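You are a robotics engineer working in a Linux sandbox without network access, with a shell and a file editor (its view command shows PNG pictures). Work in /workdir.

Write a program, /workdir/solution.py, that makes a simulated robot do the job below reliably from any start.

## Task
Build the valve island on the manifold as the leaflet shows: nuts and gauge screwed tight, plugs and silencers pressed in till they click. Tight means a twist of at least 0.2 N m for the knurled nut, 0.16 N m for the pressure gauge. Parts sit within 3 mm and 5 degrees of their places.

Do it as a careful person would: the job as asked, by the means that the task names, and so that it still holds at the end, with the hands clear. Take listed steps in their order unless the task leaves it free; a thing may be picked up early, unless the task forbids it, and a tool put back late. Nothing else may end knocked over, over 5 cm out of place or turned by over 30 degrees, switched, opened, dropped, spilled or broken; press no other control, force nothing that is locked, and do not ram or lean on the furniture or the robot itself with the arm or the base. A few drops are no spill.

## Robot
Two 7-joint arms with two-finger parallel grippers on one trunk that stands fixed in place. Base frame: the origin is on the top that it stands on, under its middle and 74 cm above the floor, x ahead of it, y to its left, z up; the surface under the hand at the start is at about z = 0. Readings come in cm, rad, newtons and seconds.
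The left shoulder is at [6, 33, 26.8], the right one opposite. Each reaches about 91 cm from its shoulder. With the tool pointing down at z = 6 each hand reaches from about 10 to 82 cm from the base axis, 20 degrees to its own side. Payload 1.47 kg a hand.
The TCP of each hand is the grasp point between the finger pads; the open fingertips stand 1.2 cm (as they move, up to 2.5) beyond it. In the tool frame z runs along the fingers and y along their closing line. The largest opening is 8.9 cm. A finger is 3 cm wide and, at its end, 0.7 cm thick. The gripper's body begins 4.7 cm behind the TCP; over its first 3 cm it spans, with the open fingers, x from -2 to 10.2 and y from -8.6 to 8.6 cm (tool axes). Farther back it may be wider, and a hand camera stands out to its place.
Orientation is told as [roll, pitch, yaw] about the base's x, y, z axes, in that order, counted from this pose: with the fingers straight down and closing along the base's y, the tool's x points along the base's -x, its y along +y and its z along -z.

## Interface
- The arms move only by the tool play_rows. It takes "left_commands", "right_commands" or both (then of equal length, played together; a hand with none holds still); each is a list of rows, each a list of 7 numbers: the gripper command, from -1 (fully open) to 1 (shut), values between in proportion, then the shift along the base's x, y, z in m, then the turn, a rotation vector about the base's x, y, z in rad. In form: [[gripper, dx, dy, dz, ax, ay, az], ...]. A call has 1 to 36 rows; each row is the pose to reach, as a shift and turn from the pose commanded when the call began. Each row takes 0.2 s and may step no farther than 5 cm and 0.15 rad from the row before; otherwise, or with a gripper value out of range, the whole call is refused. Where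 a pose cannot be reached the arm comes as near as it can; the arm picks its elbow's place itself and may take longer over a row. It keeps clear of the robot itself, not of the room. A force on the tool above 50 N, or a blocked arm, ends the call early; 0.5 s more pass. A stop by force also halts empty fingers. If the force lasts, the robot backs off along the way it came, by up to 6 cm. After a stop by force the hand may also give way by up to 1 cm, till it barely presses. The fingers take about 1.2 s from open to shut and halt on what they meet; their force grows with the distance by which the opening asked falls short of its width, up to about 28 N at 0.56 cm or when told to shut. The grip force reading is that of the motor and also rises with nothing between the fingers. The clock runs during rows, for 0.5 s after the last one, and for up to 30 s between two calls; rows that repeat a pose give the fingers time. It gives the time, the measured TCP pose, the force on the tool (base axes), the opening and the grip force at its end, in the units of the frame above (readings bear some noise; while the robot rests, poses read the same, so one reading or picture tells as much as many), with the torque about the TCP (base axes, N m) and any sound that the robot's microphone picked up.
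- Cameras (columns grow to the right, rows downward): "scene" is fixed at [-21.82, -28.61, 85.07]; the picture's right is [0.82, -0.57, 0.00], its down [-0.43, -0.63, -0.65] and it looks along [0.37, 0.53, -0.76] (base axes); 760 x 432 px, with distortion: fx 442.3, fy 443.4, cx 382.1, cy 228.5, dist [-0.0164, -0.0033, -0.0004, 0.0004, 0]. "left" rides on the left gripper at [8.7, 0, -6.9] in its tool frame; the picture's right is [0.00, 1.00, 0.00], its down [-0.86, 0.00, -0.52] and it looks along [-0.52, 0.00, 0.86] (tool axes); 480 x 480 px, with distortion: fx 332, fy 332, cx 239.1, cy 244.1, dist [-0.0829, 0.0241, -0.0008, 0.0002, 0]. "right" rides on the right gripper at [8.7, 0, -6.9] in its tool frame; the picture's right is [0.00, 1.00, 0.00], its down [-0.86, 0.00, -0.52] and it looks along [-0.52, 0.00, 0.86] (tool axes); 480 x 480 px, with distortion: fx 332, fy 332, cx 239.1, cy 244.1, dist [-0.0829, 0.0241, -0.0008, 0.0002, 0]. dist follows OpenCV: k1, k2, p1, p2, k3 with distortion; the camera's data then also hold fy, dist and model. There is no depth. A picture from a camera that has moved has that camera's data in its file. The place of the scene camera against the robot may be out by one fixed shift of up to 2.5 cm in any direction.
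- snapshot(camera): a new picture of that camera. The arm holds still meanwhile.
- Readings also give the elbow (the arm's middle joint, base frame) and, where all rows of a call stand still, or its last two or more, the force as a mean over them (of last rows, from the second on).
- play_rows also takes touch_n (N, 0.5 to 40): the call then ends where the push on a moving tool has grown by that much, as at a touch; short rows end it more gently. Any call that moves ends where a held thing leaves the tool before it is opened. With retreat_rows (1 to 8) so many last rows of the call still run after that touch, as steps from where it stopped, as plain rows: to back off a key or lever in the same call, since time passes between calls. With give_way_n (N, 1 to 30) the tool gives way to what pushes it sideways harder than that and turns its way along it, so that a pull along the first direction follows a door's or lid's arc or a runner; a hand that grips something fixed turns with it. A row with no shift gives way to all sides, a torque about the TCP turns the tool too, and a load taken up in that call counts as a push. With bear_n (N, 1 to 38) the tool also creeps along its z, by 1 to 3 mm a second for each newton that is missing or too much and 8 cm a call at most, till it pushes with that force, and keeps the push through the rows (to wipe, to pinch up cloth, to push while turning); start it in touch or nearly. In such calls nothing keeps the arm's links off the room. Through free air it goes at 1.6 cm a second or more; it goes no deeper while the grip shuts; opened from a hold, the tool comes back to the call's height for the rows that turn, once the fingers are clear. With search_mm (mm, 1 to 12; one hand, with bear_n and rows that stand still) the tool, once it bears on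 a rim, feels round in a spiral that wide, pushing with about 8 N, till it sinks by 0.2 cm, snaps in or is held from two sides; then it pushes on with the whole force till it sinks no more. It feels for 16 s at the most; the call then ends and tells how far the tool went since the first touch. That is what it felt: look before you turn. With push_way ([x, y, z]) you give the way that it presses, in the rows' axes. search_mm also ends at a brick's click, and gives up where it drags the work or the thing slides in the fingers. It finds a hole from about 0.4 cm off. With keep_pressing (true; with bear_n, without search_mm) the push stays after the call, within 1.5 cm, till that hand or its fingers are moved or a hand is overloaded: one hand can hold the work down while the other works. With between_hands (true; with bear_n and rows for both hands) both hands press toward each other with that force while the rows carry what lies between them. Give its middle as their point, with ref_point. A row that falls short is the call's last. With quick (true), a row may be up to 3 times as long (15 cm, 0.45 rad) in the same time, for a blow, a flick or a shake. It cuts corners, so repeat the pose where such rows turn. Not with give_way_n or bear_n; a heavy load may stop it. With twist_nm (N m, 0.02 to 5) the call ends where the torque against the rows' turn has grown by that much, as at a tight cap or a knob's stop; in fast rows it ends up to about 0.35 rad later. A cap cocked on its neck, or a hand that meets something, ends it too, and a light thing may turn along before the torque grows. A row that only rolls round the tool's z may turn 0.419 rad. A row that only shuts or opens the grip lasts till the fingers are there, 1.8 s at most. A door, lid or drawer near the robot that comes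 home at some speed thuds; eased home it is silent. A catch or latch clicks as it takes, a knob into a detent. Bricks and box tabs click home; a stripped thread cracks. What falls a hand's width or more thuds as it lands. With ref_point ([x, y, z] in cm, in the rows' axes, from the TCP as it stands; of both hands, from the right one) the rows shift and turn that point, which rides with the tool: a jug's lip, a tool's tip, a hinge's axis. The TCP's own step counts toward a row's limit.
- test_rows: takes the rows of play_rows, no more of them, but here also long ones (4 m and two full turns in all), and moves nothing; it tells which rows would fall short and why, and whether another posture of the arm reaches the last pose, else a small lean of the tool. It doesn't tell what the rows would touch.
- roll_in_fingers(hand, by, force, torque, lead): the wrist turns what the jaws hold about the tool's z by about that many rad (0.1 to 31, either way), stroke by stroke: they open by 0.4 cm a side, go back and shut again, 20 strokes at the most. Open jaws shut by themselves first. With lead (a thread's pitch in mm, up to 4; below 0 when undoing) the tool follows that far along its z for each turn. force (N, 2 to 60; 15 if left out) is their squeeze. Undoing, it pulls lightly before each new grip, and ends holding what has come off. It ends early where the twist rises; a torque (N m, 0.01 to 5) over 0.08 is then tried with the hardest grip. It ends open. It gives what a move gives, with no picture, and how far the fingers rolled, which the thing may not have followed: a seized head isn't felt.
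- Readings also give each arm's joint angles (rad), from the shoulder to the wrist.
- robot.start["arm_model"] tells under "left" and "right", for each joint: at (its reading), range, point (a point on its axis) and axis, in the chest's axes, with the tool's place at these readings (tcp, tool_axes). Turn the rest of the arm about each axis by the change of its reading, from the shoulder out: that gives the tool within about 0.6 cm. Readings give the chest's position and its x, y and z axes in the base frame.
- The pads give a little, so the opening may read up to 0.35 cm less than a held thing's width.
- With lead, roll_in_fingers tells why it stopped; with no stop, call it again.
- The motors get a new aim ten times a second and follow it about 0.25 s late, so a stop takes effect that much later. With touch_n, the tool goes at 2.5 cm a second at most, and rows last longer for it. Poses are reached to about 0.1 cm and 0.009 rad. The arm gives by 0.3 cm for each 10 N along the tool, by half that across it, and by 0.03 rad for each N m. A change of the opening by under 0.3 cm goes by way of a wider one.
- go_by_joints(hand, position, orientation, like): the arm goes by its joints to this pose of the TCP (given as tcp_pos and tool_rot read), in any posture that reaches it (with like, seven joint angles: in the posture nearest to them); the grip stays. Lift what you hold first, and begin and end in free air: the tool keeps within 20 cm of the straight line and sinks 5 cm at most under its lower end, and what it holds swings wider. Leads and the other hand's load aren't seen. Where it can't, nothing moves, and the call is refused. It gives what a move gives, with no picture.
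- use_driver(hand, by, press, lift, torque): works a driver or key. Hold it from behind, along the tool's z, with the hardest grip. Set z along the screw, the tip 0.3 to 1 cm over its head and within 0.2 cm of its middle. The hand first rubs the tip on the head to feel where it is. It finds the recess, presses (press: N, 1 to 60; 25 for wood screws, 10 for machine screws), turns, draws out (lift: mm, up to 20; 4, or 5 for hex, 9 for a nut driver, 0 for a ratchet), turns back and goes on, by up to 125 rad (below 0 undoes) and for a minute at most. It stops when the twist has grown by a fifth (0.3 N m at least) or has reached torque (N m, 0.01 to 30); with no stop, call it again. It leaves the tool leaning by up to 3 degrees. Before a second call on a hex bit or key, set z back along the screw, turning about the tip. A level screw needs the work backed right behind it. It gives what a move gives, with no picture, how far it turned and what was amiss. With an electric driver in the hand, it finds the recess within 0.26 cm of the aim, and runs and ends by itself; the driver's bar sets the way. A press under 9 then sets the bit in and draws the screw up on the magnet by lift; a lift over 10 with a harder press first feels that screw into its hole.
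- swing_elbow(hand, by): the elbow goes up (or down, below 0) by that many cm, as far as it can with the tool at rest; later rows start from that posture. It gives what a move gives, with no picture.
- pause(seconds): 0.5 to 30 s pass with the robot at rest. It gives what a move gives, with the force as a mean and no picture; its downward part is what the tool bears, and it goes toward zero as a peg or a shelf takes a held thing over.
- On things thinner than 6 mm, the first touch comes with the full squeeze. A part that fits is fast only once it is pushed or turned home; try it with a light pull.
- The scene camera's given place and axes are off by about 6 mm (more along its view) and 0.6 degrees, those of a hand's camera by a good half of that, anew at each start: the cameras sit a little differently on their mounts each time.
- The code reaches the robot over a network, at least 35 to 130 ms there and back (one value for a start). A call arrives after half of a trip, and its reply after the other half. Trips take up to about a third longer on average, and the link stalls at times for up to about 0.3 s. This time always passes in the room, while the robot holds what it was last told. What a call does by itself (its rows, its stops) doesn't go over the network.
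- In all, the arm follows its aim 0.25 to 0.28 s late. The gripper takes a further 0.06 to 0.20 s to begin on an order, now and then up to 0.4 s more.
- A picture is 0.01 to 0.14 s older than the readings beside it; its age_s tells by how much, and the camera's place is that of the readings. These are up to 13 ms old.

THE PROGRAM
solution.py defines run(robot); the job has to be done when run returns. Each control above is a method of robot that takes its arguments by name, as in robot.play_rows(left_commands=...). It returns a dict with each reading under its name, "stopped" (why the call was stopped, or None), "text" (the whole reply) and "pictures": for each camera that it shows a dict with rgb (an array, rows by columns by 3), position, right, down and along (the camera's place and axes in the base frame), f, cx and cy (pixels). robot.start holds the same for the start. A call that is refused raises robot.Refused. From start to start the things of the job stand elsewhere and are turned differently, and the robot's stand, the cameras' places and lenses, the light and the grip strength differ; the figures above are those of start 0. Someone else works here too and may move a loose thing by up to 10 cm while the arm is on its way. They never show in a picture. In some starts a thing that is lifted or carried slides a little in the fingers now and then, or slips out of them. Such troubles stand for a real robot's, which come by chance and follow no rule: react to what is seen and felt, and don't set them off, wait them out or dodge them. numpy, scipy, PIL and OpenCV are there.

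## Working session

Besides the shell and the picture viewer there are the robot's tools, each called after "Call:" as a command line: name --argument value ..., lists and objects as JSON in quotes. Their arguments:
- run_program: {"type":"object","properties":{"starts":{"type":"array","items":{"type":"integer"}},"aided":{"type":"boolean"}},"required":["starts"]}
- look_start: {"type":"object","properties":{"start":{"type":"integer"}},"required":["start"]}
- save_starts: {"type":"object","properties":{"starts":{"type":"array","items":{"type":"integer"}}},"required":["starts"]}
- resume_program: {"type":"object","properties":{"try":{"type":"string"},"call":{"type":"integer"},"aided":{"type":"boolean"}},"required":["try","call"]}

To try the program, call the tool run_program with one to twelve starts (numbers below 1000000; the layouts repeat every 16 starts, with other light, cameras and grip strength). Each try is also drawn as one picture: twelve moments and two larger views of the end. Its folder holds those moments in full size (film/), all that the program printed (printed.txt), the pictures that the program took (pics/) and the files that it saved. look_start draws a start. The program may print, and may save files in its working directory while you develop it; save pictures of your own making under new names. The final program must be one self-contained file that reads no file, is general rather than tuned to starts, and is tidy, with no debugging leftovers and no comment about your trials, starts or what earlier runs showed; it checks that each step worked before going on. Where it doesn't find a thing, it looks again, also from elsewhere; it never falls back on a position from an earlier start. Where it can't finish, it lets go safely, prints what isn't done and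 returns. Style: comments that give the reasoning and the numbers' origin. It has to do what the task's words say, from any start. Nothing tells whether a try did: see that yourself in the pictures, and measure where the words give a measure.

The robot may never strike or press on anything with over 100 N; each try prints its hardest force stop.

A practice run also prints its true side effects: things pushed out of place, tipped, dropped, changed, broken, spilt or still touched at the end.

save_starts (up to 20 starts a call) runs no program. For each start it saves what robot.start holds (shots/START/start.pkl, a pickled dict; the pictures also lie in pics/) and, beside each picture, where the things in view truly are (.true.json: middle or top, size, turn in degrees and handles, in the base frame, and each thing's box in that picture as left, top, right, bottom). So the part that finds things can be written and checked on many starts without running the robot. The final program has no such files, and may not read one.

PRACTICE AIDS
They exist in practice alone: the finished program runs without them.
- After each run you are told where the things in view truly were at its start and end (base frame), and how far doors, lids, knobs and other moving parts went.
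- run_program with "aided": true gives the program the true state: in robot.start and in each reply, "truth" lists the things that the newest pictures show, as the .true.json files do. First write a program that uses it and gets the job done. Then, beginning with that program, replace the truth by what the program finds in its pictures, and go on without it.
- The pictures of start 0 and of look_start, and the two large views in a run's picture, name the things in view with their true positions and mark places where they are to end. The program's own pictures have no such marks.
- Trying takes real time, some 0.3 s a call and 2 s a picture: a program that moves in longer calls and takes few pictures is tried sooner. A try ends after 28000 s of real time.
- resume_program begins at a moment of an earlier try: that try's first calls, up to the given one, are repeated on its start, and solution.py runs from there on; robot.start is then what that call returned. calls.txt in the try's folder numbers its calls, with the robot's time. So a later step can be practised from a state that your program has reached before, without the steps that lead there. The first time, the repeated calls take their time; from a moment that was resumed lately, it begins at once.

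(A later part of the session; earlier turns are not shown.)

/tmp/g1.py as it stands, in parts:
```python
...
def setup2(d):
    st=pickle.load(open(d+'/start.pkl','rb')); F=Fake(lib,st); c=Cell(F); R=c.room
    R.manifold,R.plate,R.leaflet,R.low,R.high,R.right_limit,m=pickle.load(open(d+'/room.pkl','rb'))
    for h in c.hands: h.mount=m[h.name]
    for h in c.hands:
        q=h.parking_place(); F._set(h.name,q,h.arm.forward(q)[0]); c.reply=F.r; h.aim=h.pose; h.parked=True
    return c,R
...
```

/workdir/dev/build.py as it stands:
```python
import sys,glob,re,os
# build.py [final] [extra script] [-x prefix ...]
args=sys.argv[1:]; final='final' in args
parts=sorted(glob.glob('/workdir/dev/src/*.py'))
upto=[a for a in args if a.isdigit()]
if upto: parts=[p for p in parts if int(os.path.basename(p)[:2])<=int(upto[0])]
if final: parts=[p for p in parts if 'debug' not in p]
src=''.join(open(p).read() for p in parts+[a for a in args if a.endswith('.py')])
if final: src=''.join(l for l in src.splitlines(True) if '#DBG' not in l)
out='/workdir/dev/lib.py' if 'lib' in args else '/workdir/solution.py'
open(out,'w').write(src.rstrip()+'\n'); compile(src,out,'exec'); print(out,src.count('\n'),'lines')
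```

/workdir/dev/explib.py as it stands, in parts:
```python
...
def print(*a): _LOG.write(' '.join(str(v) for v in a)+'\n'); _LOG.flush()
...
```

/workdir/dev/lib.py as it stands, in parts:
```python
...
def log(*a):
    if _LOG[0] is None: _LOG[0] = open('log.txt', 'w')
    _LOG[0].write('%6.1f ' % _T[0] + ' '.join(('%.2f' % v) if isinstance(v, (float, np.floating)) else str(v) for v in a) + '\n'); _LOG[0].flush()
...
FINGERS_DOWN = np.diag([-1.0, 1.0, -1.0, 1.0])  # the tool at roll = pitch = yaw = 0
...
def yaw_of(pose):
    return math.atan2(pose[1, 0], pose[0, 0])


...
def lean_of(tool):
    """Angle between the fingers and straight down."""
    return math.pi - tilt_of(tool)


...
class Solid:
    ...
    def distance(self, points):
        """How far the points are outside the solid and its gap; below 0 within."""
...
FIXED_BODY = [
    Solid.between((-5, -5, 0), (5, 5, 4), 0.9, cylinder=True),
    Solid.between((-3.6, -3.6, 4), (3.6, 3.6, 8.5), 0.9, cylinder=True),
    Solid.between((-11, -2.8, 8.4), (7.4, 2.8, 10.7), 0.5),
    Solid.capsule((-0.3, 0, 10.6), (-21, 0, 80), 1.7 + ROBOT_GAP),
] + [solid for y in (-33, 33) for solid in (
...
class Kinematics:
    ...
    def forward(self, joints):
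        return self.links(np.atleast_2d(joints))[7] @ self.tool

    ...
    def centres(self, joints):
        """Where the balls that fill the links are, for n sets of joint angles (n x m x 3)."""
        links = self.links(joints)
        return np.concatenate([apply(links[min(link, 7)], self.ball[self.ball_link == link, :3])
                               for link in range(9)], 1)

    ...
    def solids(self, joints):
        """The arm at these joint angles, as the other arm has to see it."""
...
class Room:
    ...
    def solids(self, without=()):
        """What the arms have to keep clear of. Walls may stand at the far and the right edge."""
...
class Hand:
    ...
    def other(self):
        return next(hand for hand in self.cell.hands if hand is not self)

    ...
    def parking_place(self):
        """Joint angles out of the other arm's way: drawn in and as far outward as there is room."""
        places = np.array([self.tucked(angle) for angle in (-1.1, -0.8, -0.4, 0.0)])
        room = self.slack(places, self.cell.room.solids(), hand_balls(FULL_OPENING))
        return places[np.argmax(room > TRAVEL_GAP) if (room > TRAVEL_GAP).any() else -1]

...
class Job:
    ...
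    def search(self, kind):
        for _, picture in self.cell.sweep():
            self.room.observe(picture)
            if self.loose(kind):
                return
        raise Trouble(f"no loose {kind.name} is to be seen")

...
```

```bash
cd /workdir/dev/src; cat 30_picture.py 38_edges.py; cat /tmp/g1.py; cat ../l4.py; cat ../fake.py
```

```text
# --------------------------------------------------------------------------------------
# Pictures
# --------------------------------------------------------------------------------------
# Logarithms of red, green and blue to lightness, yellowness and greenness.
OPPONENTS = np.array([[1 / 3, 1, -0.5], [1 / 3, 0, 1], [1 / 3, -1, -0.5]], np.float32)

# The corners of a solid that just encloses the ball of radius 1.
BALL = 1.13 * unit([corner for corner in itertools.product((-1, 0, 1), repeat=3) if any(corner)])


def camera_pose(data):
    pose = frame(data["right"], data["down"], data["along"], data["position"])
    pose[:3, :3] = Rotation.from_matrix(pose[:3, :3]).as_matrix()
    return pose


def sample(image, pixels):
    """An image's values between its pixels."""
    pixels = np.asarray(pixels, np.float32)
    rows = pixels if pixels.ndim == 3 else pixels.reshape(1, -1, 2)
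    values = cv2.remap(image, rows, None, cv2.INTER_LINEAR, borderMode=cv2.BORDER_REPLICATE)
    return values.reshape(pixels.shape[:-1] + image.shape[2:])


class Picture:
    """A hand camera's picture with its pose and lens, and the pixels that the robot leaves clear."""

    def __init__(self, data, tool, mount):
        self.rgb, self.tool, self.pose = data["rgb"], tool, tool @ mount
        self.focal = np.array([data["f"], data.get("fy", data["f"])])
        self.centre = np.array([data["cx"], data["cy"]])
        self.distortion = np.array(data.get("dist", np.zeros(5)), float)
        self.clear = np.zeros(self.rgb.shape[:2], np.uint8)
        self.clear[2:-30, 2:-2] = 1  # the gripper's body shows in the last rows
        # In logarithms a contrast is the same in light and in shade; the 20 keeps grain down.
        self.tones = np.log(self.rgb.astype(np.float32) + 20)

    @property
    def eye(self):
        return self.pose[:3, 3]

    def project(self, points):
        """Pixels of points in the base frame; far outside the picture for those behind it."""
        own = (np.asarray(points) - self.eye) @ self.pose[:3, :3]
        depth = np.maximum(own[..., 2], 1e-3)
        x, y = own[..., 0] / depth, own[..., 1] / depth
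        r2 = np.minimum(x * x + y * y, 2.0)  # the lens formula folds back beyond the picture
        k1, k2, p1, p2, k3 = self.distortion
        radial = 1 + r2 * (k1 + r2 * (k2 + r2 * k3))
        bent = np.stack([x * radial + 2 * p1 * x * y + p2 * (r2 + 2 * x * x),
                         y * radial + 2 * p2 * x * y + p1 * (r2 + 2 * y * y)], -1)
        return np.clip(self.centre + self.focal * bent, -2e4, 2e4)

    def on_level(self, pixels, height):
        """Where the rays through these pixels meet a level plane."""
        pixels = np.asarray(pixels, float)
        lens = np.array([[self.focal[0], 0, self.centre[0]], [0, self.focal[1], self.centre[1]],
                         [0, 0, 1]])
        straight = cv2.undistortPoints(pixels.reshape(-1, 1, 2), lens, self.distortion)[:, 0]
        rays = np.column_stack([straight, np.ones(len(straight))]) @ self.pose[:3, :3].T
        points = self.eye + rays * ((height - self.eye[2]) / np.minimum(rays[:, 2:], -1e-3))
        return points.reshape(pixels.shape[:-1] + (3,))

    def ground(self):
        """For each fourth pixel, the point of the table's plane that it looks at."""
        height, width = self.clear.shape
        return self.on_level(np.dstack(np.meshgrid(np.arange(2, width, 4), np.arange(2, height, 4))), 0)

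    def level_view(self, low, high, height, step):
        """Pixels that show a grid (x down, y across) on a level plane, and the grid's points."""
        x, y = np.meshgrid(*(np.arange(a, b, step) for a, b in zip(low, high)), indexing="ij")
        points = np.stack([x, y, np.full_like(x, height)], -1).astype(np.float32)
        return self.project(points), points

    def shows(self, pixels):
        return sample(self.clear, pixels) > 0

    def scale_at(self, point):
        """Pixels to the cm at a point."""
        return self.focal[0] / max((point - self.eye) @ self.pose[:3, 2], 1.0)

    def hide(self, balls):
        """Marks the pixels behind some balls (rows of x, y, z and radius) as not clear."""
        corners = balls[:, None, :3] + balls[:, None, 3:] * BALL
        depths = (corners - self.eye) @ self.pose[:3, 2]
        for outline, depth in zip(self.project(corners), depths):
            if (depth > 1.0).sum() > 13:
                hull = cv2.convexHull(np.round(outline[depth > 1.0]).astype(np.int32))
                cv2.fillConvexPoly(self.clear, hull, 0)

    def balance(self, expected, last):
        """Takes all colours relative to the table's nearby, which rids them of the camera's
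        cast and exposure and of broad shadows, and rates them as each material.

        `expected` tells what each pixel should show. Returns the table's colour; where too
        little of it shows, that is the `last` one of this camera.
        """
        colours = cv2.GaussianBlur(self.tones, (0, 0), 0.7) @ OPPONENTS
        on_table, on_plate = ((expected == MATERIAL[name]) & (self.clear > 0) for name in ("table", "plate"))
        table = last
        if on_table.mean() > 0.04 or last is None:
            # The table is the yellowest of the broad surfaces: close in on it from that side.
            chosen = colours[on_table if on_table.any() else ~on_table][::16]
            table = chosen[np.argsort(chosen[:, 1])[int(0.7 * len(chosen))]]
            for _ in range(4):
                table = np.median(chosen[np.abs(chosen - table)[:, 1] < 0.07], 0)
        self.colours = colours - local_colour(colours, on_table, table)
        self.costs = np.dstack([material_cost(self.colours, name) for name in MATERIALS])
        self.costs[..., MATERIAL["table"]] = ground_cost(self.colours)
        if on_plate.sum() > 400:  # a nut is often only a little lighter than the plate next to it
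            plate = local_colour(colours, on_plate, np.median(colours[on_plate], 0))
            self.costs[..., MATERIAL["plate"]] = ground_cost(colours - plate)
        return table


# --------------------------------------------------------------------------------------
# Fitting a shape's edges to pictures, which gives its pose to a fraction of a pixel
# --------------------------------------------------------------------------------------
ON_LEVEL = np.diag([1.0, 1.0, 0, 0, 0, 0.3])[[0, 1, 5]]  # what a thing at rest is free to do


def find_edges(picture, points, runs, reach):
    """Seeks the clearest edge within `reach` pixels across each point of a model's edge.

    Returns the directions searched, how far off the edges are, and how clear (0 to 1).
    """
    pixels = picture.project(points)
    along = unit(picture.project(points + 0.01 * runs) - pixels)
    across = along[:, ::-1] * (1, -1)
    steps = np.arange(-reach - 1.5, reach + 1.6, 0.5)
    line = pixels[:, None] + steps[:, None] * across[:, None]
    colours = sum(sample(picture.tones, line + side * along[:, None]) for side in (-1.2, 0, 1.2)) / 3
    slope = np.linalg.norm(colours[:, 4:] - colours[:, :-4], axis=-1)
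    before, here, after, steps = slope[:, :-2], slope[:, 1:-1], slope[:, 2:], steps[3:-3]
    peaks = (here >= before) & (here > after)
    merit = peaks * np.sqrt(here) * np.exp(-0.5 * (steps / reach) ** 2)
    best = np.arange(len(points)), merit.argmax(1)
    bend = np.maximum(2 * here[best] - before[best] - after[best], 1e-6)
    offsets = steps[best[1]] + 0.25 * np.clip((after[best] - before[best]) / bend, -1, 1)
    return across, offsets, peaks[best] * np.clip((here[best] - 0.04) / 0.16, 0, 1)


def fit_edges(shape, pose, pictures, freedom=ON_LEVEL, reaches=(4, 3, 2, 1.5, 1.5)):
    """Moves a pose till the shape's edges lie on the pictures' edges.

    Each row of `freedom` is a likely shift and turn (base axes, about the shape's middle).
    Returns the pose and the share of the edges that the pictures confirm.
    """
    total, support = np.zeros(len(freedom)), 0.0
    for reach in reaches:
        middle, rows = apply(pose, shape.middle), []
        for picture in pictures:
            points, runs, lengths = shape.edges(pose, picture)
            if len(points):
                across, offsets, clear = find_edges(picture, points, runs, reach)
                motions = freedom[:, None, :3] + np.cross(freedom[:, None, 3:], points - middle)
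                flows = (picture.project(points + 0.01 * motions) - picture.project(points)) / 0.01
                spans = np.linalg.norm(picture.project(points + lengths[:, None] * runs)
                                       - picture.project(points), axis=1)
                rows.append(((flows * across).sum(-1).T, offsets, clear, spans))
        if not rows:
            return pose, 0.0
        rates, offsets, clear, spans = (np.concatenate(column) for column in zip(*rows))
        step = np.zeros(len(freedom))
        for tolerance in reach * np.array([0.7, 0.45, 0.3, 0.3]):
            misfit = offsets - rates @ step
            # Errors are shared along an edge: 10 pixels of it count as one reading.
            weights = clear * spans / 10 / (1 + (misfit / tolerance) ** 2) ** 2 / 0.4 ** 2
            step = np.linalg.solve(rates.T @ (weights[:, None] * rates) + np.eye(len(freedom)),
                                   rates.T @ (weights * offsets) - total)
        total += step
        change = step @ freedom
        pose = shift(change[:3]) @ turn_about(middle, change[3:]) @ pose
        support = np.average(clear * (np.abs(offsets - rates @ step) < 0.9), weights=spans + 1e-9)
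    return pose, support


import sys; sys.path.insert(0,'/workdir/dev')
from ev import *
from fake import Fake
def setup2(d):
    st=pickle.load(open(d+'/start.pkl','rb')); F=Fake(lib,st); c=Cell(F); R=c.room
    R.manifold,R.plate,R.leaflet,R.low,R.high,R.right_limit,m=pickle.load(open(d+'/room.pkl','rb'))
    for h in c.hands: h.mount=m[h.name]
    for h in c.hands:
        q=h.parking_place(); F._set(h.name,q,h.arm.forward(q)[0]); c.reply=F.r; h.aim=h.pose; h.parked=True
    return c,R
if __name__=='__main__':
  import glob
  for d in sorted(glob.glob('/workdir/runs/020_start*')):
    try: c,R=setup2(d)
    except Exception as e: print(d,e); continue
    p=apply(R.manifold,(0,-15,0)); print(d[-2:],R.manifold[:2,3],p[:2],[np.linalg.norm(p-h.arm.foot).round(1) for h in c.hands], R.low, R.right_limit)
from ev import *
from fake import Fake
def setup(d):
    st=pickle.load(open(d+'/start.pkl','rb')); F=Fake(lib,st); c=Cell(F); R,m=room_of(d); c.room=R
    for h in c.hands: h.mount=m[h.name]
    for h in c.hands:
        q=h.parking_place(); F._set(h.name,q,h.arm.forward(q)[0]); c.reply=F.r; h.aim=h.pose; h.parked=True
    R.parts=[Part(KINDS[k],T,max(s,15)) for k,T,s in pickle.load(open(d+'/parts.pkl','rb'))]
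    return c,R
if __name__=='__main__':
  for k in KINDS:
    t=time.time(); g=grasps_for(k); print(k.name,len(g.costs),'%.2f'%(time.time()-t),g.costs.min())
  SE=[(k,flat(0,y,2.8),7.0) for k,y in zip((BLUE_VALVE,GOLD_VALVE,GOLD_VALVE,BLUE_VALVE),STATIONS)]+[(COIL,flat(.2,y,5.8),4.0) for y in STATIONS]+[(NUT,flat(2.4,y,8.6),1.2) for y in STATIONS]+[(PLUG,flat(-2.2,y,7.82),.78) for y in STATIONS]+[(SILENCER,flat(x,y,1.42),1.38) for x,y in SILENCER_HOLES]+[(GAUGE,flat(0,-15,1.7),1.1)]
  for d in DIRS[int(sys.argv[1]):int(sys.argv[2])]:
    c,R=setup(d); out=[]; t0=time.time()
    for kind,T,depth in SE:
        T=R.manifold@T; best=(NO_PLAN,None); cand=[p for p in R.parts if p.kind is kind and not p.fitted]
        for p in cand:
            P=plan_grasp(c.hands,kind,grasps_for(kind),[Site(same_poses(kind,p.pose),1.2,7,(1.2,.6)),Site(same_poses(kind,T),depth+.6,4)],R.solids([p]))
            if P.cost<best[0].cost: best=(P,p)
            if P.cost<3.5: break
        P,p=best
        if p is None:
            if cand: p=cand[0]; out.append('NONE %s %s t%.0f'%(kind.name,p.middle,math.degrees(tilt_of(p.pose))))
            else: p=Part(kind,T); R.parts.append(p)
        else:
            a,b=P.accesses
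            if P.cost>5: out.append('%s %s t%.0f %s cost %.1f (%.1f %.1f) w%.1f leans %.0f %.0f q3 %.1f %.1f J6 %.1f %.1f J7 %.1f %.1f'%(kind.name,p.middle,math.degrees(tilt_of(p.pose)),P.hand.name[0],P.cost,a.cost,b.cost,P.faces.width,math.degrees(lean_of(a.way[0])),math.degrees(lean_of(b.way[0])),a.joints[2],b.joints[2],a.joints[5],b.joints[5],a.joints[6],b.joints[6]))
        p.pose=T; p.fitted=True
    print(d[-2:],R.manifold[:2,3],'%.0fs'%(time.time()-t0)); print('\n'.join('    '+o for o in out),flush=True)
# a kinematic stand-in for the robot: no physics, blank pictures. For checking plans offline.
import pickle,numpy as np,copy
class Refused(Exception): pass
class Fake:
    Refused=Refused
    def __init__(s,lib,start):
        s.l=lib; s.start=start; s.r={k:v for k,v in start.items()}; s.K={n:lib.Kinematics(start,n) for n in('left','right')}; s.r['stopped']=None; s.r['text']=''
    def _set(s,h,q,T):
        s.r=dict(s.r); s.r[h+'_joint angles']=list(q); s.r[h+'_tcp_pos']=T[:3,3].copy(); s.r[h+'_tool_rot']=s.l.Rotation.from_matrix((T@s.l.FINGERS_DOWN)[:3,:3]).as_euler('xyz'); s.r['time']+=1
    def go_by_joints(s,hand,position,orientation,like):
        s._set(hand,np.array(like),s.l.tool_pose(position,*orientation)); return s.r
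    def play_rows(s,**k):
        for h in('left','right'):
            if h+'_commands' in k:
                row=np.array(k[h+'_commands'][-1]); T=s.l.moved(s.l.tool_pose(s.r[h+'_tcp_pos'],*s.r[h+'_tool_rot']),row[1:4]*100,row[4:])
                q,v=s.K[h].solve(T[None],seed=np.array(s.r[h+'_joint angles'])); s._set(h,q[0],T); s.r[h+'_opening']=(1-row[0])/2*8.9
        return s.r
    def snapshot(s,camera): return {'pictures':s.start['pictures']}
```

```bash
cd /workdir/runs; for d in 020_start45 020_start47 020_start48 020_start49 020_start52; do echo "== $d"; grep -n -B1 "TROUBLE the .* arm is refused" $d/log.txt | grep refused | grep -v TROUBLE | cut -c1-220 | awk '!s[substr($0,20,90)]++' | head -8; done; grep -h -m3 -i "found no way" 020_start47/calls.txt | cut -c1-600
```

```text
== 020_start45
== 020_start47
== 020_start48
== 020_start49
== 020_start52
```

```bash
cd /workdir/runs; grep -n -B12 -m1 "TROUBLE the left arm finds no clear" 020_start54/log.txt | cut -c1-260; echo; grep -n -B3 "finds no clear" 020_start54/log.txt | grep -E "plan|upright|TROUBLE" | cut -c1-330 | head -20; echo;  grep -n -B3 "finds no clear" 020_start55/log.txt | grep -E "plan|upright|TROUBLE" | cut -c1-330 | head -12
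```

```text
329- 345.4    seen True sharp 18 TRUTH off [ 0.    0.03 -0.1 ] dyaw 0.2 tilt 0.0/0
330- 345.4    plan blue valve [8.9  6.83 1.7 ] tilt 0 sharp 18 direct left cost 7.9 w2.6 5.4 at [9.01 6.24 3.34] lean 15 open 3.8 q [ 2.2  -0.35 -0.5   2.7   2.66 -0.56  0.69] | 1.5 at [ 26.36 -19.41   6.14] lean 15 open 3.4 q [ 1.3   0.29  0.    1.85 -0.31  0
331- 348.5      l rows1  [8.64, 8.06, 11.29] err [-0.05  0.04 -0.01] F [0.5, 0.5, 0.1] Tz 0.00 op 3.79 0.10 q3,7 -0.46 0.68  
332- 352.2      l rows15 {'touch_n': 6} [9.13, 6.2, 4.6] err [ 0.12 -0.04  0.06] F [0.7, -0.3, -0.1] Tz 0.01 op 3.79 0.00 q3,7 -0.64 0.51  
333- 353.8      l rows5 {'touch_n': 6} [9.08, 6.29, 3.28] err [ 0.07  0.05 -0.06] F [0.1, -0.5, 0.1] Tz 0.00 op 3.79 0.00 q3,7 -0.68 0.37  
334- 354.8      l rows2  [8.96, 6.26, 3.3] err [ 0.01  0.06 -0.09] F [0.3, 0.2, 0.2] Tz 0.01 op 3.79 0.20 q3,7 -0.68 0.37  
335- 356.2      l rows2  [8.96, 6.29, 3.28] err [ 0.01  0.09 -0.11] F [0.1, 0.9, 0.2] Tz -0.01 op 2.59 21.60 q3,7 -0.69 0.28  
336- 356.2    picture 29 left grip
337- 356.2    gripped blue valve support 0.69 [-0.06 -0.02  0.08] [ 0. -0. -0.] TRUTH off [ 0.06  0.02 -0.1 ] dyaw 0.2 tilt 0.2/0
338- 357.2      l rows2  [8.91, 6.15, 4.52] err [-0.04 -0.05 -0.02] F [0.9, 0.9, -1.9] Tz -0.02 op 2.59 22.00 q3,7 -0.64 0.40  
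339- 358.4      l rows3  [8.76, 7.89, 11.37] err [ 0.07 -0.13  0.07] F [-0.5, -0.1, -2.0] Tz 0.01 op 2.59 22.00 q3,7 -0.43 0.61  
340- 358.4    plan blue valve [8.9  6.83 1.7 ] tilt 0 sharp 18 direct left cost 1.6 w2.6 1.6 at [ 26.3  -19.41   6.08] lean 15 open 3.4 q [ 1.3   0.29  0.    1.85 -0.31  0.95 -1.66]
341: 358.4 TROUBLE the left arm finds no clear way

340- 358.4    plan blue valve [8.9  6.83 1.7 ] tilt 0 sharp 18 direct left cost 1.6 w2.6 1.6 at [ 26.3  -19.41   6.08] lean 15 open 3.4 q [ 1.3   0.29  0.    1.85 -0.31  0.95 -1.66]
341: 358.4 TROUBLE the left arm finds no clear way
342- 358.4    plan blue valve [8.9  6.83 1.7 ] tilt 0 sharp 18 direct left cost 3.0 w2.6 3.0 at [ 26.3  -19.41   6.08] lean 15 open 3.4 q [ 0.77  0.35  0.6   1.83 -0.54  1.02 -1.52]
343: 358.4 TROUBLE the left arm finds no clear way
344- 358.4    plan blue valve [8.9  6.83 1.7 ] tilt 0 sharp 18 direct left cost 3.1 w2.6 3.1 at [ 26.3  -19.41   6.08] lean 15 open 3.4 q [ 1.84  0.35 -0.6   1.86 -0.07  0.92 -1.82]
345: 358.4 TROUBLE the left arm finds no clear way
346- 358.4    plan blue valve [8.9  6.83 1.7 ] tilt 0 sharp 18 direct left cost 4.3 w2.6 4.3 at [ 26.3  -19.41   6.08] lean 15 open 3.4 q [ 0.34  0.62  1.2   1.8  -0.91  1.23 -1.3 ]
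347: 358.4 TROUBLE the left arm finds no clear way
348- 358.4    plan blue valve [8.9  6.83 1.7 ] tilt 0 sharp 18 direct left cost 6.6 w2.6 6.6 at [ 26.3  -19.41   6.08] lean 15 open 3.4 q [ 1.3   0.29  0.    1.85 -0.31  0.95 -1.66]
349: 358.4 TROUBLE the left arm finds no clear way
350- 358.4    plan blue valve [8.9  6.83 1.7 ] tilt 0 sharp 18 direct left cost 8.0 w2.6 8.0 at [ 26.3  -19.41   6.08] lean 15 open 3.4 q [ 0.77  0.35  0.6   1.83 -0.54  1.02 -1.52]
351: 358.4 TROUBLE the left arm finds no clear way
352- 358.4    plan blue valve [8.9  6.83 1.7 ] tilt 0 sharp 18 direct left cost 8.1 w2.6 8.1 at [ 26.3  -19.41   6.08] lean 15 open 3.4 q [ 1.84  0.35 -0.6   1.86 -0.07  0.92 -1.82]
353: 358.4 TROUBLE the left arm finds no clear way
354- 358.4    plan blue valve [8.9  6.83 1.7 ] tilt 0 sharp 18 direct left cost 9.3 w2.6 9.3 at [ 26.3  -19.41   6.08] lean 15 open 3.4 q [ 0.34  0.62  1.2   1.8  -0.91  1.23 -1.3 ]
355: 358.4 TROUBLE the left arm finds no clear way

828-1236.4    plan plug [ 32.77 -58.67   1.74] tilt 90 sharp 17 direct right cost 9.0 w2.2 9.0 at [ 21.87 -19.4   10.84] lean 75 open 3.0 q [ 2.96  0.73 -0.5   2.78  2.58 -0.88 -0.13]
829:1236.4 TROUBLE the right arm finds no clear way
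857-1280.2    plan plug [39.98 -4.1   1.73] tilt 90 sharp 17 direct left cost 8.5 w2.2 8.5 at [ 21.7  -19.4   10.79] lean 90 open 3.0 q [ 1.36  0.93  0.6   1.75 -1.67  2.06  2.6 ]
858:1280.2 TROUBLE the left arm finds no clear way
859-1280.2    plan plug [39.98 -4.1   1.73] tilt 90 sharp 17 direct left cost 9.5 w2.2 9.5 at [ 21.7  -19.4   10.79] lean 90 open 3.0 q [ 0.96  1.39  1.2   1.81 -2.34  2.56  2.36]
860:1280.2 TROUBLE the left arm finds no clear way
861-1280.2    plan plug [39.98 -4.1   1.73] tilt 90 sharp 17 direct left cost 9.8 w2.2 9.8 at [ 21.7  -19.4   10.79] lean 90 open 3.0 q [ 2.76  1.45 -1.2   1.85 -0.29  0.99  2.04]
862:1280.2 TROUBLE the left arm finds no clear way
863-1280.2    plan plug [39.98 -4.1   1.73] tilt 90 sharp 17 direct left cost 13.5 w2.2 13.5 at [ 21.7  -19.4   10.79] lean 90 open 3.0 q [ 1.36  0.93  0.6   1.75 -1.67  2.06  2.6 ]
864:1280.2 TROUBLE the left arm finds no clear way
865-1280.2    plan plug [39.98 -4.1   1.73] tilt 90 sharp 17 direct left cost 14.5 w2.2 14.5 at [ 21.7  -19.4   10.79] lean 90 open 3.0 q [ 0.96  1.39  1.2   1.81 -2.34  2.56  2.36]
866:1280.2 TROUBLE the left arm finds no clear way
```

```bash
cd /workdir/runs; grep -h -A1 " refused " 020_start47/log.txt | head -20 | cut -c1-250; grep -c " refused " 020_*/log.txt; grep -h "go_by_joints" 020_start47/calls.txt | head -5 | cut -c1-400; grep -i "refus" 020_start47/calls.txt | head -3 | cut -c1-500
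```

```text
 336.1    refused left True [ 0.02 -0.12  0.04  2.53  0.    0.73  1.32] [ 1.23  0.49  0.    1.53  0.    1.13 -1.91] t["refused"])
Refused: it found no way there; nothing moved
--
 339.4    refused left True [ 0.62  0.18  0.02  2.03  0.01  0.93 -0.3 ] [ 1.23  0.49  0.    1.53  0.    1.13 -1.91] t["refused"])
Refused: it found no way there; nothing moved
--
 341.7    refused left True [ 0.89  0.34  0.05  1.78 -0.01  1.03 -1.09] [ 1.23  0.49  0.    1.53  0.    1.13 -1.91] t["refused"])
Refused: it found no way there; nothing moved
--
 343.6    refused left True [ 1.04  0.42  0.05  1.65 -0.02  1.08 -1.5 ] [ 1.23  0.49  0.    1.53  0.    1.13 -1.91] t["refused"])
Refused: it found no way there; nothing moved
--
 345.2    refused left True [ 1.15  0.45  0.01  1.59 -0.01  1.1  -1.71] [ 1.23  0.49  0.    1.53  0.    1.13 -1.91] t["refused"])
Refused: it found no way there; nothing moved
 345.2 TROUBLE the left arm is refused its way
 345.2    plan gold valve [43.94 31.08  1.7 ] tilt 0 sharp 18 direct left cost 1.4 w2.6 1.4 at [ 25.98 -23.81   6.01] lean 0 open 3.4 q [ 0.77  0.56  0.6   1.52 -0.33  1.16 -1.71]
 345.2    refused left True [ 1.15  0.45  0.01  1.59 -0.01  1.1  -1.71] [ 0.77  0.56  0.6   1.52 -0.33  1.16 -1.71] t["refused"])
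Refused: it found no way there; nothing moved
--
 347.9    refused left True [ 0.94  0.51  0.33  1.56 -0.18  1.13 -1.7 ] [ 0.77  0.56  0.6   1.52 -0.33  1.16 -1.71] t["refused"])
020_start44/log.txt:1
020_start45/log.txt:19
020_start46/log.txt:8
020_start47/log.txt:86
020_start48/log.txt:40
020_start49/log.txt:33
020_start50/log.txt:0
020_start51/log.txt:0
020_start52/log.txt:47
020_start53/log.txt:0
020_start54/log.txt:1
020_start55/log.txt:8
2 5.8 s go_by_joints
3 7.4 s go_by_joints
4 10.3 s go_by_joints
5 12.4 s go_by_joints
6 14.9 s go_by_joints
```

```bash
cd /workdir; export OMP_NUM_THREADS=1 OPENBLAS_NUM_THREADS=1; python dev/build.py lib >/dev/null; cat dev/ev.py | head -30; cat > /tmp/r1.py <<'EOF'
import sys; sys.path.insert(0,'/tmp')
from g1 import *
import re,glob
num=lambda s: np.array([float(v) for v in s.split()])
for d in sorted(glob.glob('/workdir/runs/020_start*')):
    try: c,R=setup2(d)
    except Exception as e: print(d,e); continue
    L=open(d+'/log.txt').read().split('\n'); seen=set()
    print(d[-2:], 'manifold',R.manifold[:2,3], 'park',[h.parking_place()[0] for h in c.hands])
    for i,l in enumerate(L):
        m=re.search(r'refused (left|right) (True|False) \[(.*?)\] \[(.*?)\]',l)
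        if m and 'TROUBLE' in L[i+2]:
            h=c.left if m[1]=='left' else c.right; a,b=num(m[3]),num(m[4]); key=tuple(b.round(1))
            if key in seen: continue
            seen.add(key)
            T=h.arm.forward(b)[0]; oth=h.other.arm.solids(h.other.parking_place())
            print('  ',l[:7],m[1][0],m[2],b,T[:3,3],'yaw %.0f lean %.0f'%(math.degrees(yaw_of(T@FINGERS_DOWN)),math.degrees(lean_of(T))),'other %.1f'%min(s.distance(h.arm.centres(b[None])[0]).__sub__(h.arm.ball[:,3]).min() for s in oth),'body %.1f'%min((s.distance(h.arm.centres(b[None])[0])-h.arm.ball[:,3])[h.arm.ball_link>=2].min() for s in FIXED_BODY), L[i+1][9:50])
EOF
python /tmp/r1.py
```

```text
# helpers for offline evaluation
import sys,glob,pickle,time,os; sys.path.insert(0,'/workdir/dev')
from lib import *
import lib
lib._LOG[0]=open('/tmp/ev_log.txt','w')
class Stub: pass
_cells={}
def cell_for(f):
    dd=os.path.dirname(f)
    if dd not in _cells:
        c=Stub(); c.robot=Stub(); c.robot.start=c.reply=pickle.load(open(dd+'/start.pkl','rb')); c.hands=[Hand(c,'left'),Hand(c,'right')]; _cells[dd]=c
    return _cells[dd]
def load(f,mounts=None,mask=True):
    d=pickle.load(open(f,'rb')); p=dict(d['pic']); p['rgb']=cv2.imdecode(p['rgb'],1); h=d['cam']
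    if h=='scene': P=Picture(p,camera_pose(p),np.eye(4))
    else:
        tool=tool_pose(d[h+'_tcp_pos'],*d[h+'_tool_rot'])
        P=Picture(p,tool,inverse(tool)@d['pose'] if mounts is None else mounts[h])
        if mask:
            c=cell_for(f); c.reply=d

            c.hands[h=='right'].hide_robot(P)
    P.d=d; P.hand=h; P.truth=d['truth']; P.f=f; return P
def save(name,ims,cols=None,scale=1):
    ims=[cv2.resize(i,None,fx=scale,fy=scale,interpolation=cv2.INTER_CUBIC if scale>1 else cv2.INTER_AREA) if scale!=1 else i for i in ims]
    ims=[np.dstack([i]*3) if i.ndim==2 else i for i in ims]; cols=cols or len(ims)
    H=max(i.shape[0] for i in ims);W=max(i.shape[1] for i in ims)
    ims=[cv2.copyMakeBorder(i,0,H-i.shape[0],0,W-i.shape[1],0) for i in ims]
    while len(ims)%cols: ims.append(ims[0]*0)
    cv2.imwrite(name,np.vstack([np.hstack(ims[i:i+cols]) for i in range(0,len(ims),cols)])[...,::-1])
44 manifold [ 26.01 -10.99] park [np.float64(-1.1), np.float64(-1.1)]
45 manifold [30.99 24.02] park [np.float64(-1.1), np.float64(0.0)]
    510.9  l False [-0.68 -0.54  0.5   2.85 -2.8  -0.81  0.83] [19.59 32.23 11.22] yaw 75 lean 0 other 38.2 body 9.2 it found no way there; nothing moved
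    513.2  l False [-0.43 -0.55  0.5   2.84 -2.77 -0.79  1.07] [20.19 28.34 11.4 ] yaw 76 lean 2 other 37.9 body 10.1 it found no way there; nothing moved
    526.0  l False [ 0.8  -0.54 -0.5   2.85  2.8  -0.81  1.93] [19.6  32.16 11.21] yaw 76 lean 0 other 41.3 body 9.2 it found no way there; nothing moved
    529.3  l False [ 1.15 -0.54 -0.5   2.85  2.79 -0.81  2.28] [18.68 27.68 11.21] yaw 76 lean 0 other 35.3 body 9.3 it found no way there; nothing moved
46 manifold [30.99 24.01] park [np.float64(-1.1), np.float64(0.0)]
    359.7  r False [ 1.2   0.83  0.    1.15  0.26  1.26 -2.03] [24.51 29.66 11.53] yaw -0 lean 15 other -2.1 body 13.0 it found no way there; nothing moved
47 manifold [ 26.   -21.01] park [np.float64(-1.1), np.float64(-1.1)]
    345.2  l True [ 1.23  0.49  0.    1.53  0.    1.13 -1.91] [ 26.06 -23.57  17.56] yaw 0 lean 0 other -2.0 body 15.5 it found no way there; nothing moved
    347.9  l True [ 0.91  0.52  0.38  1.55 -0.21  1.14 -1.71] [ 27.11 -22.48  16.55] yaw 5 lean 2 other -0.9 body 15.5 it found no way there; nothing moved
    357.7  l True [ 0.47  0.62  1.05  1.51 -0.6   1.43 -1.52] [ 26.29 -19.66  22.1 ] yaw 2 lean 7 other -1.0 body 15.6 it found no way there; nothing moved
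    373.2  l True [ 1.69  0.56 -0.6   1.52  0.34  1.17 -2.12] [ 25.92 -23.67  17.82] yaw -0 lean 0 other -2.1 body 14.3 it found no way there; nothing moved
    373.2  l True [ 1.47  0.5  -0.35  1.54  0.19  1.16 -1.98] [ 27.61 -22.21  17.7 ] yaw 5 lean 2 other -0.5 body 15.5 it found no way there; nothing moved
    384.7  l True [ 0.75  0.42  0.6   1.59 -0.29  1.23 -1.75] [ 25.52 -20.68  21.88] yaw -1 lean 3 other -1.4 body 15.6 it found no way there; nothing moved
    391.2  l True [ 0.46  0.68  1.09  1.5  -0.65  1.41 -1.52] [ 26.18 -20.81  21.02] yaw 1 lean 5 other -1.3 body 15.6 it found no way there; nothing moved
    715.0  l True [ 1.2   0.69  0.    1.22 -0.    1.23 -1.8 ] [ 29.63 -27.78  17.31] yaw 8 lean 0 other -1.2 body 15.5 it found no way there; nothing moved
    717.5  l True [ 1.04  0.71  0.25  1.23 -0.18  1.25 -1.69] [ 29.46 -27.11  16.3 ] yaw 9 lean 2 other -1.1 body 15.5 it found no way there; nothing moved
    731.7  l True [ 0.62  0.95  1.13  1.16 -0.89  1.52 -1.41] [ 29.53 -26.97  19.41] yaw 7 lean 4 other -1.8 body 15.6 it found no way there; nothing moved
    741.1  l True [ 1.07  0.47  0.19  1.29 -0.    1.38 -1.82] [ 25.77 -24.36  27.5 ] yaw 5 lean 5 other -1.8 body 15.5 it found no way there; nothing moved
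    748.8  l True [ 0.82  0.58  0.6   1.26 -0.33  1.4  -1.72] [ 27.22 -24.79  25.49] yaw 1 lean 1 other -1.9 body 15.6 it found no way there; nothing moved
    833.8  l False [ 0.92  0.76  0.6   1.19 -0.41  1.31  1.29] [ 24.07 -29.49  18.38] yaw 168 lean 0 other -0.1 body 15.5 it found no way there; nothing moved
48 manifold [20.99 24.  ] park [np.float64(-1.1), np.float64(0.0)]
    491.8  l False [ 0.79 -0.56 -0.5   2.6   2.85 -1.06  0.12] [23.39 32.36 19.2 ] yaw -22 lean 0 other 42.2 body 15.6 it found no way there; nothing moved
    697.4  r False [ 0.81  0.56  0.56  1.41 -0.34  1.27 -1.55] [27.8  23.85 20.97] yaw -11 lean 2 other -2.1 body 15.5 it found no way there; nothing moved
    700.4  r False [ 0.81  0.55  0.57  1.4  -0.34  1.29 -1.16] [27.44 23.83 21.91] yaw -33 lean 2 other -1.8 body 15.5 it found no way there; nothing moved
    703.4  r False [ 0.87  0.63  0.6   1.35 -0.35  1.27 -0.09] [23.32 26.82 19.98] yaw -90 lean 0 other -2.5 body 15.5 it found no way there; nothing moved
    705.1  r False [ 0.87  0.62  0.59  1.35 -0.35  1.27  0.42] [23.88 26.7  20.4 ] yaw -120 lean 0 other -2.1 body 15.5 it found no way there; nothing moved
    707.0  r False [ 0.87  0.62  0.59  1.35 -0.35  1.27  1.14] [23.88 26.69 20.4 ] yaw -161 lean 0 other 0.4 body 15.5 it found no way there; nothing moved
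    865.5  r False [ 1.26  0.36  0.    1.68  0.    1.1  -1.69] [23.4  21.18 19.13] yaw -11 lean 0 other -3.3 body 15.5 it found no way there; nothing moved
    865.5  r False [ 1.2   0.34  0.02  1.67 -0.01  1.13 -1.24] [25.66 20.12 20.46] yaw -39 lean 0 other -2.2 body 15.5 it found no way there; nothing moved
49 manifold [ 26.01 -21.  ] park [np.float64(-1.1), np.float64(-1.1)]
    498.2  l True [ 1.24  0.72  0.    1.16  0.    1.26 -1.9 ] [ 27.41 -29.31  17.66] yaw 0 lean 0 other -3.5 body 15.5 it found no way there; nothing moved
    500.5  l True [ 1.09  0.71  0.18  1.2  -0.12  1.27 -1.72] [ 29.15 -27.46  16.99] yaw 9 lean 2 other -1.5 body 15.5 it found no way there; nothing moved
    514.5  l True [ 0.62  0.95  1.13  1.16 -0.89  1.52 -1.41] [ 29.52 -26.97  19.4 ] yaw 7 lean 4 other -1.8 body 15.6 it found no way there; nothing moved
    523.1  l True [ 1.11  0.52  0.15  1.27  0.    1.36 -1.83] [ 25.89 -25.32  25.3 ] yaw 4 lean 4 other -2.4 body 15.5 it found no way there; nothing moved
    526.8  l True [ 0.96  0.65  0.43  1.12 -0.24  1.43 -1.74] [ 27.39 -26.89  24.83] yaw 3 lean 1 other -1.7 body 15.5 it found no way there; nothing moved
/workdir/runs/020_start50 [Errno 2] No such file or directory: '/workdir/runs/020_start50/room.pkl'
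51 manifold [31. 24.] park [np.float64(-1.1), np.float64(0.0)]
52 manifold [ 26.02 -20.99] park [np.float64(-1.1), np.float64(-1.1)]
    601.4  l False [ 0.91  0.76  0.6   1.19 -0.41  1.31  1.29] [ 24.71 -29.32  18.36] yaw 169 lean 0 other 0.5 body 15.6 it found no way there; nothing moved
   1513.0  r True [ 0.94 -0.52 -0.5   2.56  2.86 -1.06  0.64] [ 24.15 -29.4   19.69] yaw -0 lean 0 other 37.0 body 15.5 it found no way there; nothing moved
   1526.4  r True [ 0.91 -1.35 -0.6   2.95 -0.58  1.51 -2.34] [ 23.7  -29.23  17.09] yaw 0 lean 0 other 42.0 body 15.6 it found no way there; nothing moved
   1537.9  r True [ 0.91 -0.48 -0.5   2.61  2.87 -0.97  0.61] [ 24.   -29.26  17.22] yaw 0 lean 0 other 36.7 body 15.5 it found no way there; nothing moved
   1587.1  l True [ 0.81  0.54  0.6   1.32 -0.31  1.37 -1.23] [ 26.46 -24.29  25.5 ] yaw 29 lean 1 other -1.5 body 15.6 it found no way there; nothing moved
   1590.5  l True [ 0.79  0.81  0.9   1.02 -0.63  1.63 -1.29] [ 26.66 -26.21  25.02] yaw 19 lean 5 other -2.1 body 15.6 it found no way there; nothing moved
   1598.8  l True [ 0.86  0.67  0.56  1.28 -0.39  1.3  -1.54] [ 27.93 -26.45  19.67] yaw 10 lean 2 other -3.0 body 15.6 it found no way there; nothing moved
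   1600.8  l True [ 0.76  0.7   0.71  1.29 -0.51  1.37 -1.43] [ 28.58 -24.87  19.52] yaw 13 lean 5 other -2.3 body 15.6 it found no way there; nothing moved
   1600.8  l True [ 0.85  0.7   0.61  1.27 -0.43  1.31 -1.53] [ 26.93 -26.91  18.98] yaw 8 lean 2 other -4.1 body 15.6 it found no way there; nothing moved
53 manifold [30.99 24.  ] park [np.float64(-1.1), np.float64(0.0)]
54 manifold [ 25.99 -11.01] park [np.float64(-1.1), np.float64(-0.4)]
55 manifold [ 26.01 -11.  ] park [np.float64(-1.1), np.float64(-0.4)]
```

```bash
cd /workdir; cat dev/e12.py | head -80; ls dev/e2*.py; grep -n -A3 "search_mm" runs/021_start44/log.txt | cut -c1-520 | head -90
```

```text
def run(robot):
    x=Y(robot); pi=math.pi; h='right'
    x.g[h]=-1; x.rel(h,(0,0,8),n=2)
    def top(p,z,name):
        R=rpy(0,0,pi); x.grip(h); x.go(h,[p[0],p[1],20],R); x.move(h,[p[0],p[1],z+1.0],R,step=2); x.rel(h,(0,0,-2),n=8,touch_n=3,tag='TOP '+name); x.rel(h,(0,0,8),n=3)
    def curve(p,yaw,w,name):
        R=rpy(0,0,yaw); x.grip(h,w+1.2); x.go(h,[p[0],p[1],20],R); x.move(h,np.array(p)+[0,0,1],R,step=2); x.move(h,p,R); x.grip(h)
        for k in range(22):
            L=x.rel(h,rv=(0,0,-0.05),hold=2,tag=name); print('    ',L[h+'_joint angles'])
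            if 'crack' in L['text']: break
        x.grip(h,w+1.2); x.rel(h,(0,0,12),n=4)
    top((23.4,6.8),12.7,'nut'); top((21,-11),8.2,'gauge')
    curve([23.4,6.8,11.5],pi+0.7,2.6,'NUT'); curve([21,-11,5.7],pi/2+0.7,4.2,'GAUGE')
dev/e2.py
dev/e20.py
4:  5.5 {'bear_n': 12, 'search_mm': 5} [24.9  -2.58  5.99] [ 0.    0.   -0.01] F [-0.7, -1.7, 1.4] [-0.4, -0.64, 1.26] T [0.04, 0.11, 0.03] ['the right tool went since the first touch: [-0.1, -0.05, -6.97]', 'stopped in row 2 (right hand): it sank and bears again, or is held from two sides; the commanded pose is now the measured one']
5-  1.0 {} [24.91 -2.59  5.99] [ 0.    0.   -0.01] F [-0.4, -1.0, 2.9] [-0.19, -0.31, 0.5] T [0.01, 0.15, 0.04] []
6-  2.4 {} [24.94 -2.5  13.38] [ 0.    0.   -0.01] F [0.4, -0.5, -1.9] None T [0.0, 0.03, 0.0] []
7-SEARCH 0.15 0
--
9:  5.5 {'bear_n': 12, 'search_mm': 5} [24.85 -2.6   5.98] [ 0.01  0.   -0.  ] F [0.5, -0.5, -0.6] [-0.55, -0.05, 1.21] T [0.0, 0.02, -0.02] ['the right tool went since the first touch: [-0.17, -0.09, -7.0]', 'stopped in row 2 (right hand): it sank and bears again, or is held from two sides; the commanded pose is now the measured one']
10-  2.4 {} [24.84 -2.65 13.47] [ 0.01 -0.   -0.  ] F [-0.4, 1.1, -1.6] None T [0.01, -0.01, 0.05] []
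11-SEARCH -0.15 0
12-  1.2 {} [24.88 -2.46 13.41] [ 0.01  0.   -0.  ] F [-0.1, 0.2, -2.5] None T [0.04, 0.02, 0.02] []
13:  6.0 {'bear_n': 12, 'search_mm': 5} [24.93 -2.58  5.94] [-0.  0.  0.] F [-0.3, 0.1, -1.9] [-0.11, -0.53, 2.21] T [-0.01, 0.04, 0.06] ['the right tool went since the first touch: [0.01, -0.07, -6.93]', 'stopped in row 2 (right hand): it sank and bears again, or is held from two sides; the commanded pose is now the measured one']
14-  2.4 {} [24.91 -2.69 13.52] [-0.    0.01  0.01] F [-0.1, -0.5, -1.8] None T [0.01, 0.02, 0.0] []
15-SEARCH 0 0.15
16-  1.2 {} [24.91 -2.37 13.4 ] [-0.    0.01  0.01] F [0.6, 0.3, -1.9] None T [-0.04, -0.01, 0.02] []
17:  6.9 {'bear_n': 12, 'search_mm': 5} [24.91 -2.56  5.96] [-0.01  0.    0.  ] F [-0.1, 0.0, 1.6] [0.0, -0.71, 2.29] T [0.0, -0.1, 0.02] ['the right tool went since the first touch: [-0.12, -0.34, -7.08]', 'stopped in row 2 (right hand): it sank and bears again, or is held from two sides; the commanded pose is now the measured one']
18-  2.4 {} [24.84 -2.68 13.57] [-0.01  0.   -0.  ] F [0.1, 0.4, -1.9] None T [0.0, 0.01, 0.0] []
19-SEARCH 0 -0.15
20-  1.2 {} [25.02 -2.74 13.32] [-0.01 -0.   -0.  ] F [0.3, 0.1, -1.0] None T [-0.02, 0.01, -0.04] []
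21:  5.2 {'bear_n': 12, 'search_mm': 5} [24.89 -2.6   5.93] [-0.01 -0.    0.01] F [0.3, 1.3, -0.1] [-0.43, 0.02, 1.07] T [0.01, -0.02, -0.01] ['the right tool went since the first touch: [-0.06, 0.01, -6.94]', 'stopped in row 2 (right hand): it sank and bears again, or is held from two sides; the commanded pose is now the measured one']
22-  2.4 {} [24.84 -2.66 13.59] [-0.01 -0.    0.01] F [-0.5, -0.5, -1.4] None T [0.0, 0.03, 0.01] []
23-SEARCH 0.3 0
24-  1.2 {} [25.26 -2.55 13.42] [-0.01 -0.    0.01] F [-0.7, 0.7, -1.3] None T [-0.03, -0.01, 0.01] []
25:  10.2 {'bear_n': 12, 'search_mm': 5} [24.93 -2.59  5.94] [-0.    0.01  0.01] F [1.4, -0.6, 2.2] [-0.01, -0.16, 3.87] T [-0.09, 0.08, 0.01] ['the right tool went since the first touch: [-0.44, -0.21, -7.08]', 'stopped in row 2 (right hand): it sank and bears again, or is held from two sides; the commanded pose is now the measured one']
26-  2.4 {} [24.94 -2.7  13.4 ] [-0.    0.01  0.01] F [-0.4, 0.0, -1.6] None T [-0.01, -0.01, 0.04] []
27-SEARCH -0.3 0
28-  1.2 {} [24.63 -2.48 13.51] [-0.    0.01  0.01] F [-0.2, 0.9, -1.5] None T [0.02, 0.01, 0.0] []
29:  8.5 {'bear_n': 12, 'search_mm': 5} [24.94 -2.59  5.92] [-0.01  0.01  0.  ] F [-0.5, -0.6, -0.1] [-0.14, -0.23, 2.37] T [0.0, -0.03, 0.0] ['the right tool went since the first touch: [0.21, -0.29, -7.06]', 'stopped in row 2 (right hand): it sank and bears again, or is held from two sides; the commanded pose is now the measured one']
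30-  2.3 {} [24.99 -2.48 13.46] [-0.01  0.01  0.  ] F [0.1, 0.1, -2.0] None T [0.0, -0.03, 0.02] []
31-SEARCH 0 0.3
32-  1.2 {} [24.92 -2.32 13.45] [-0.01  0.01  0.  ] F [-0.9, 0.1, -2.2] None T [0.0, 0.0, -0.02] []
33:  7.7 {'bear_n': 12, 'search_mm': 5} [24.97 -2.57  5.9 ] [-0.01  0.03  0.01] F [-0.3, 0.8, -0.3] [-0.46, -0.29, 2.9] T [0.04, -0.05, 0.02] ['the right tool went since the first touch: [0.03, -0.29, -7.07]', 'stopped in row 2 (right hand): it sank and bears again, or is held from two sides; the commanded pose is now the measured one']
34-  2.4 {} [25.02 -2.63 13.44] [-0.01  0.03  0.01] F [0.5, -0.4, -1.7] None T [-0.01, 0.0, 0.0] []
35-SEARCH 0 -0.3
36-  1.2 {} [24.91 -2.86 13.45] [-0.01  0.03  0.01] F [-0.5, -0.6, -1.8] None T [0.02, 0.02, 0.03] []
37:  24.6 {'bear_n': 12, 'search_mm': 5} [24.95 -2.64  5.88] [0.02 0.02 0.02] F [4.6, 15.5, -2.2] [1.28, 3.27, 2.65] T [0.33, -0.03, -0.75] ['the right tool went since the first touch: [0.0, -0.06, -0.04]']
38-  2.4 {} [24.56 -3.61 13.02] [-0.    0.03  0.04] F [0.1, 0.1, -0.7] None T [0.05, -0.09, 0.04] []
39-BEAR+GIVE 0 0
40-  1.1 {} [24.95 -2.4  13.5 ] [-0.    0.03  0.04] F [0.5, -0.4, -1.3] None T [0.0, 0.03, -0.02] []
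```

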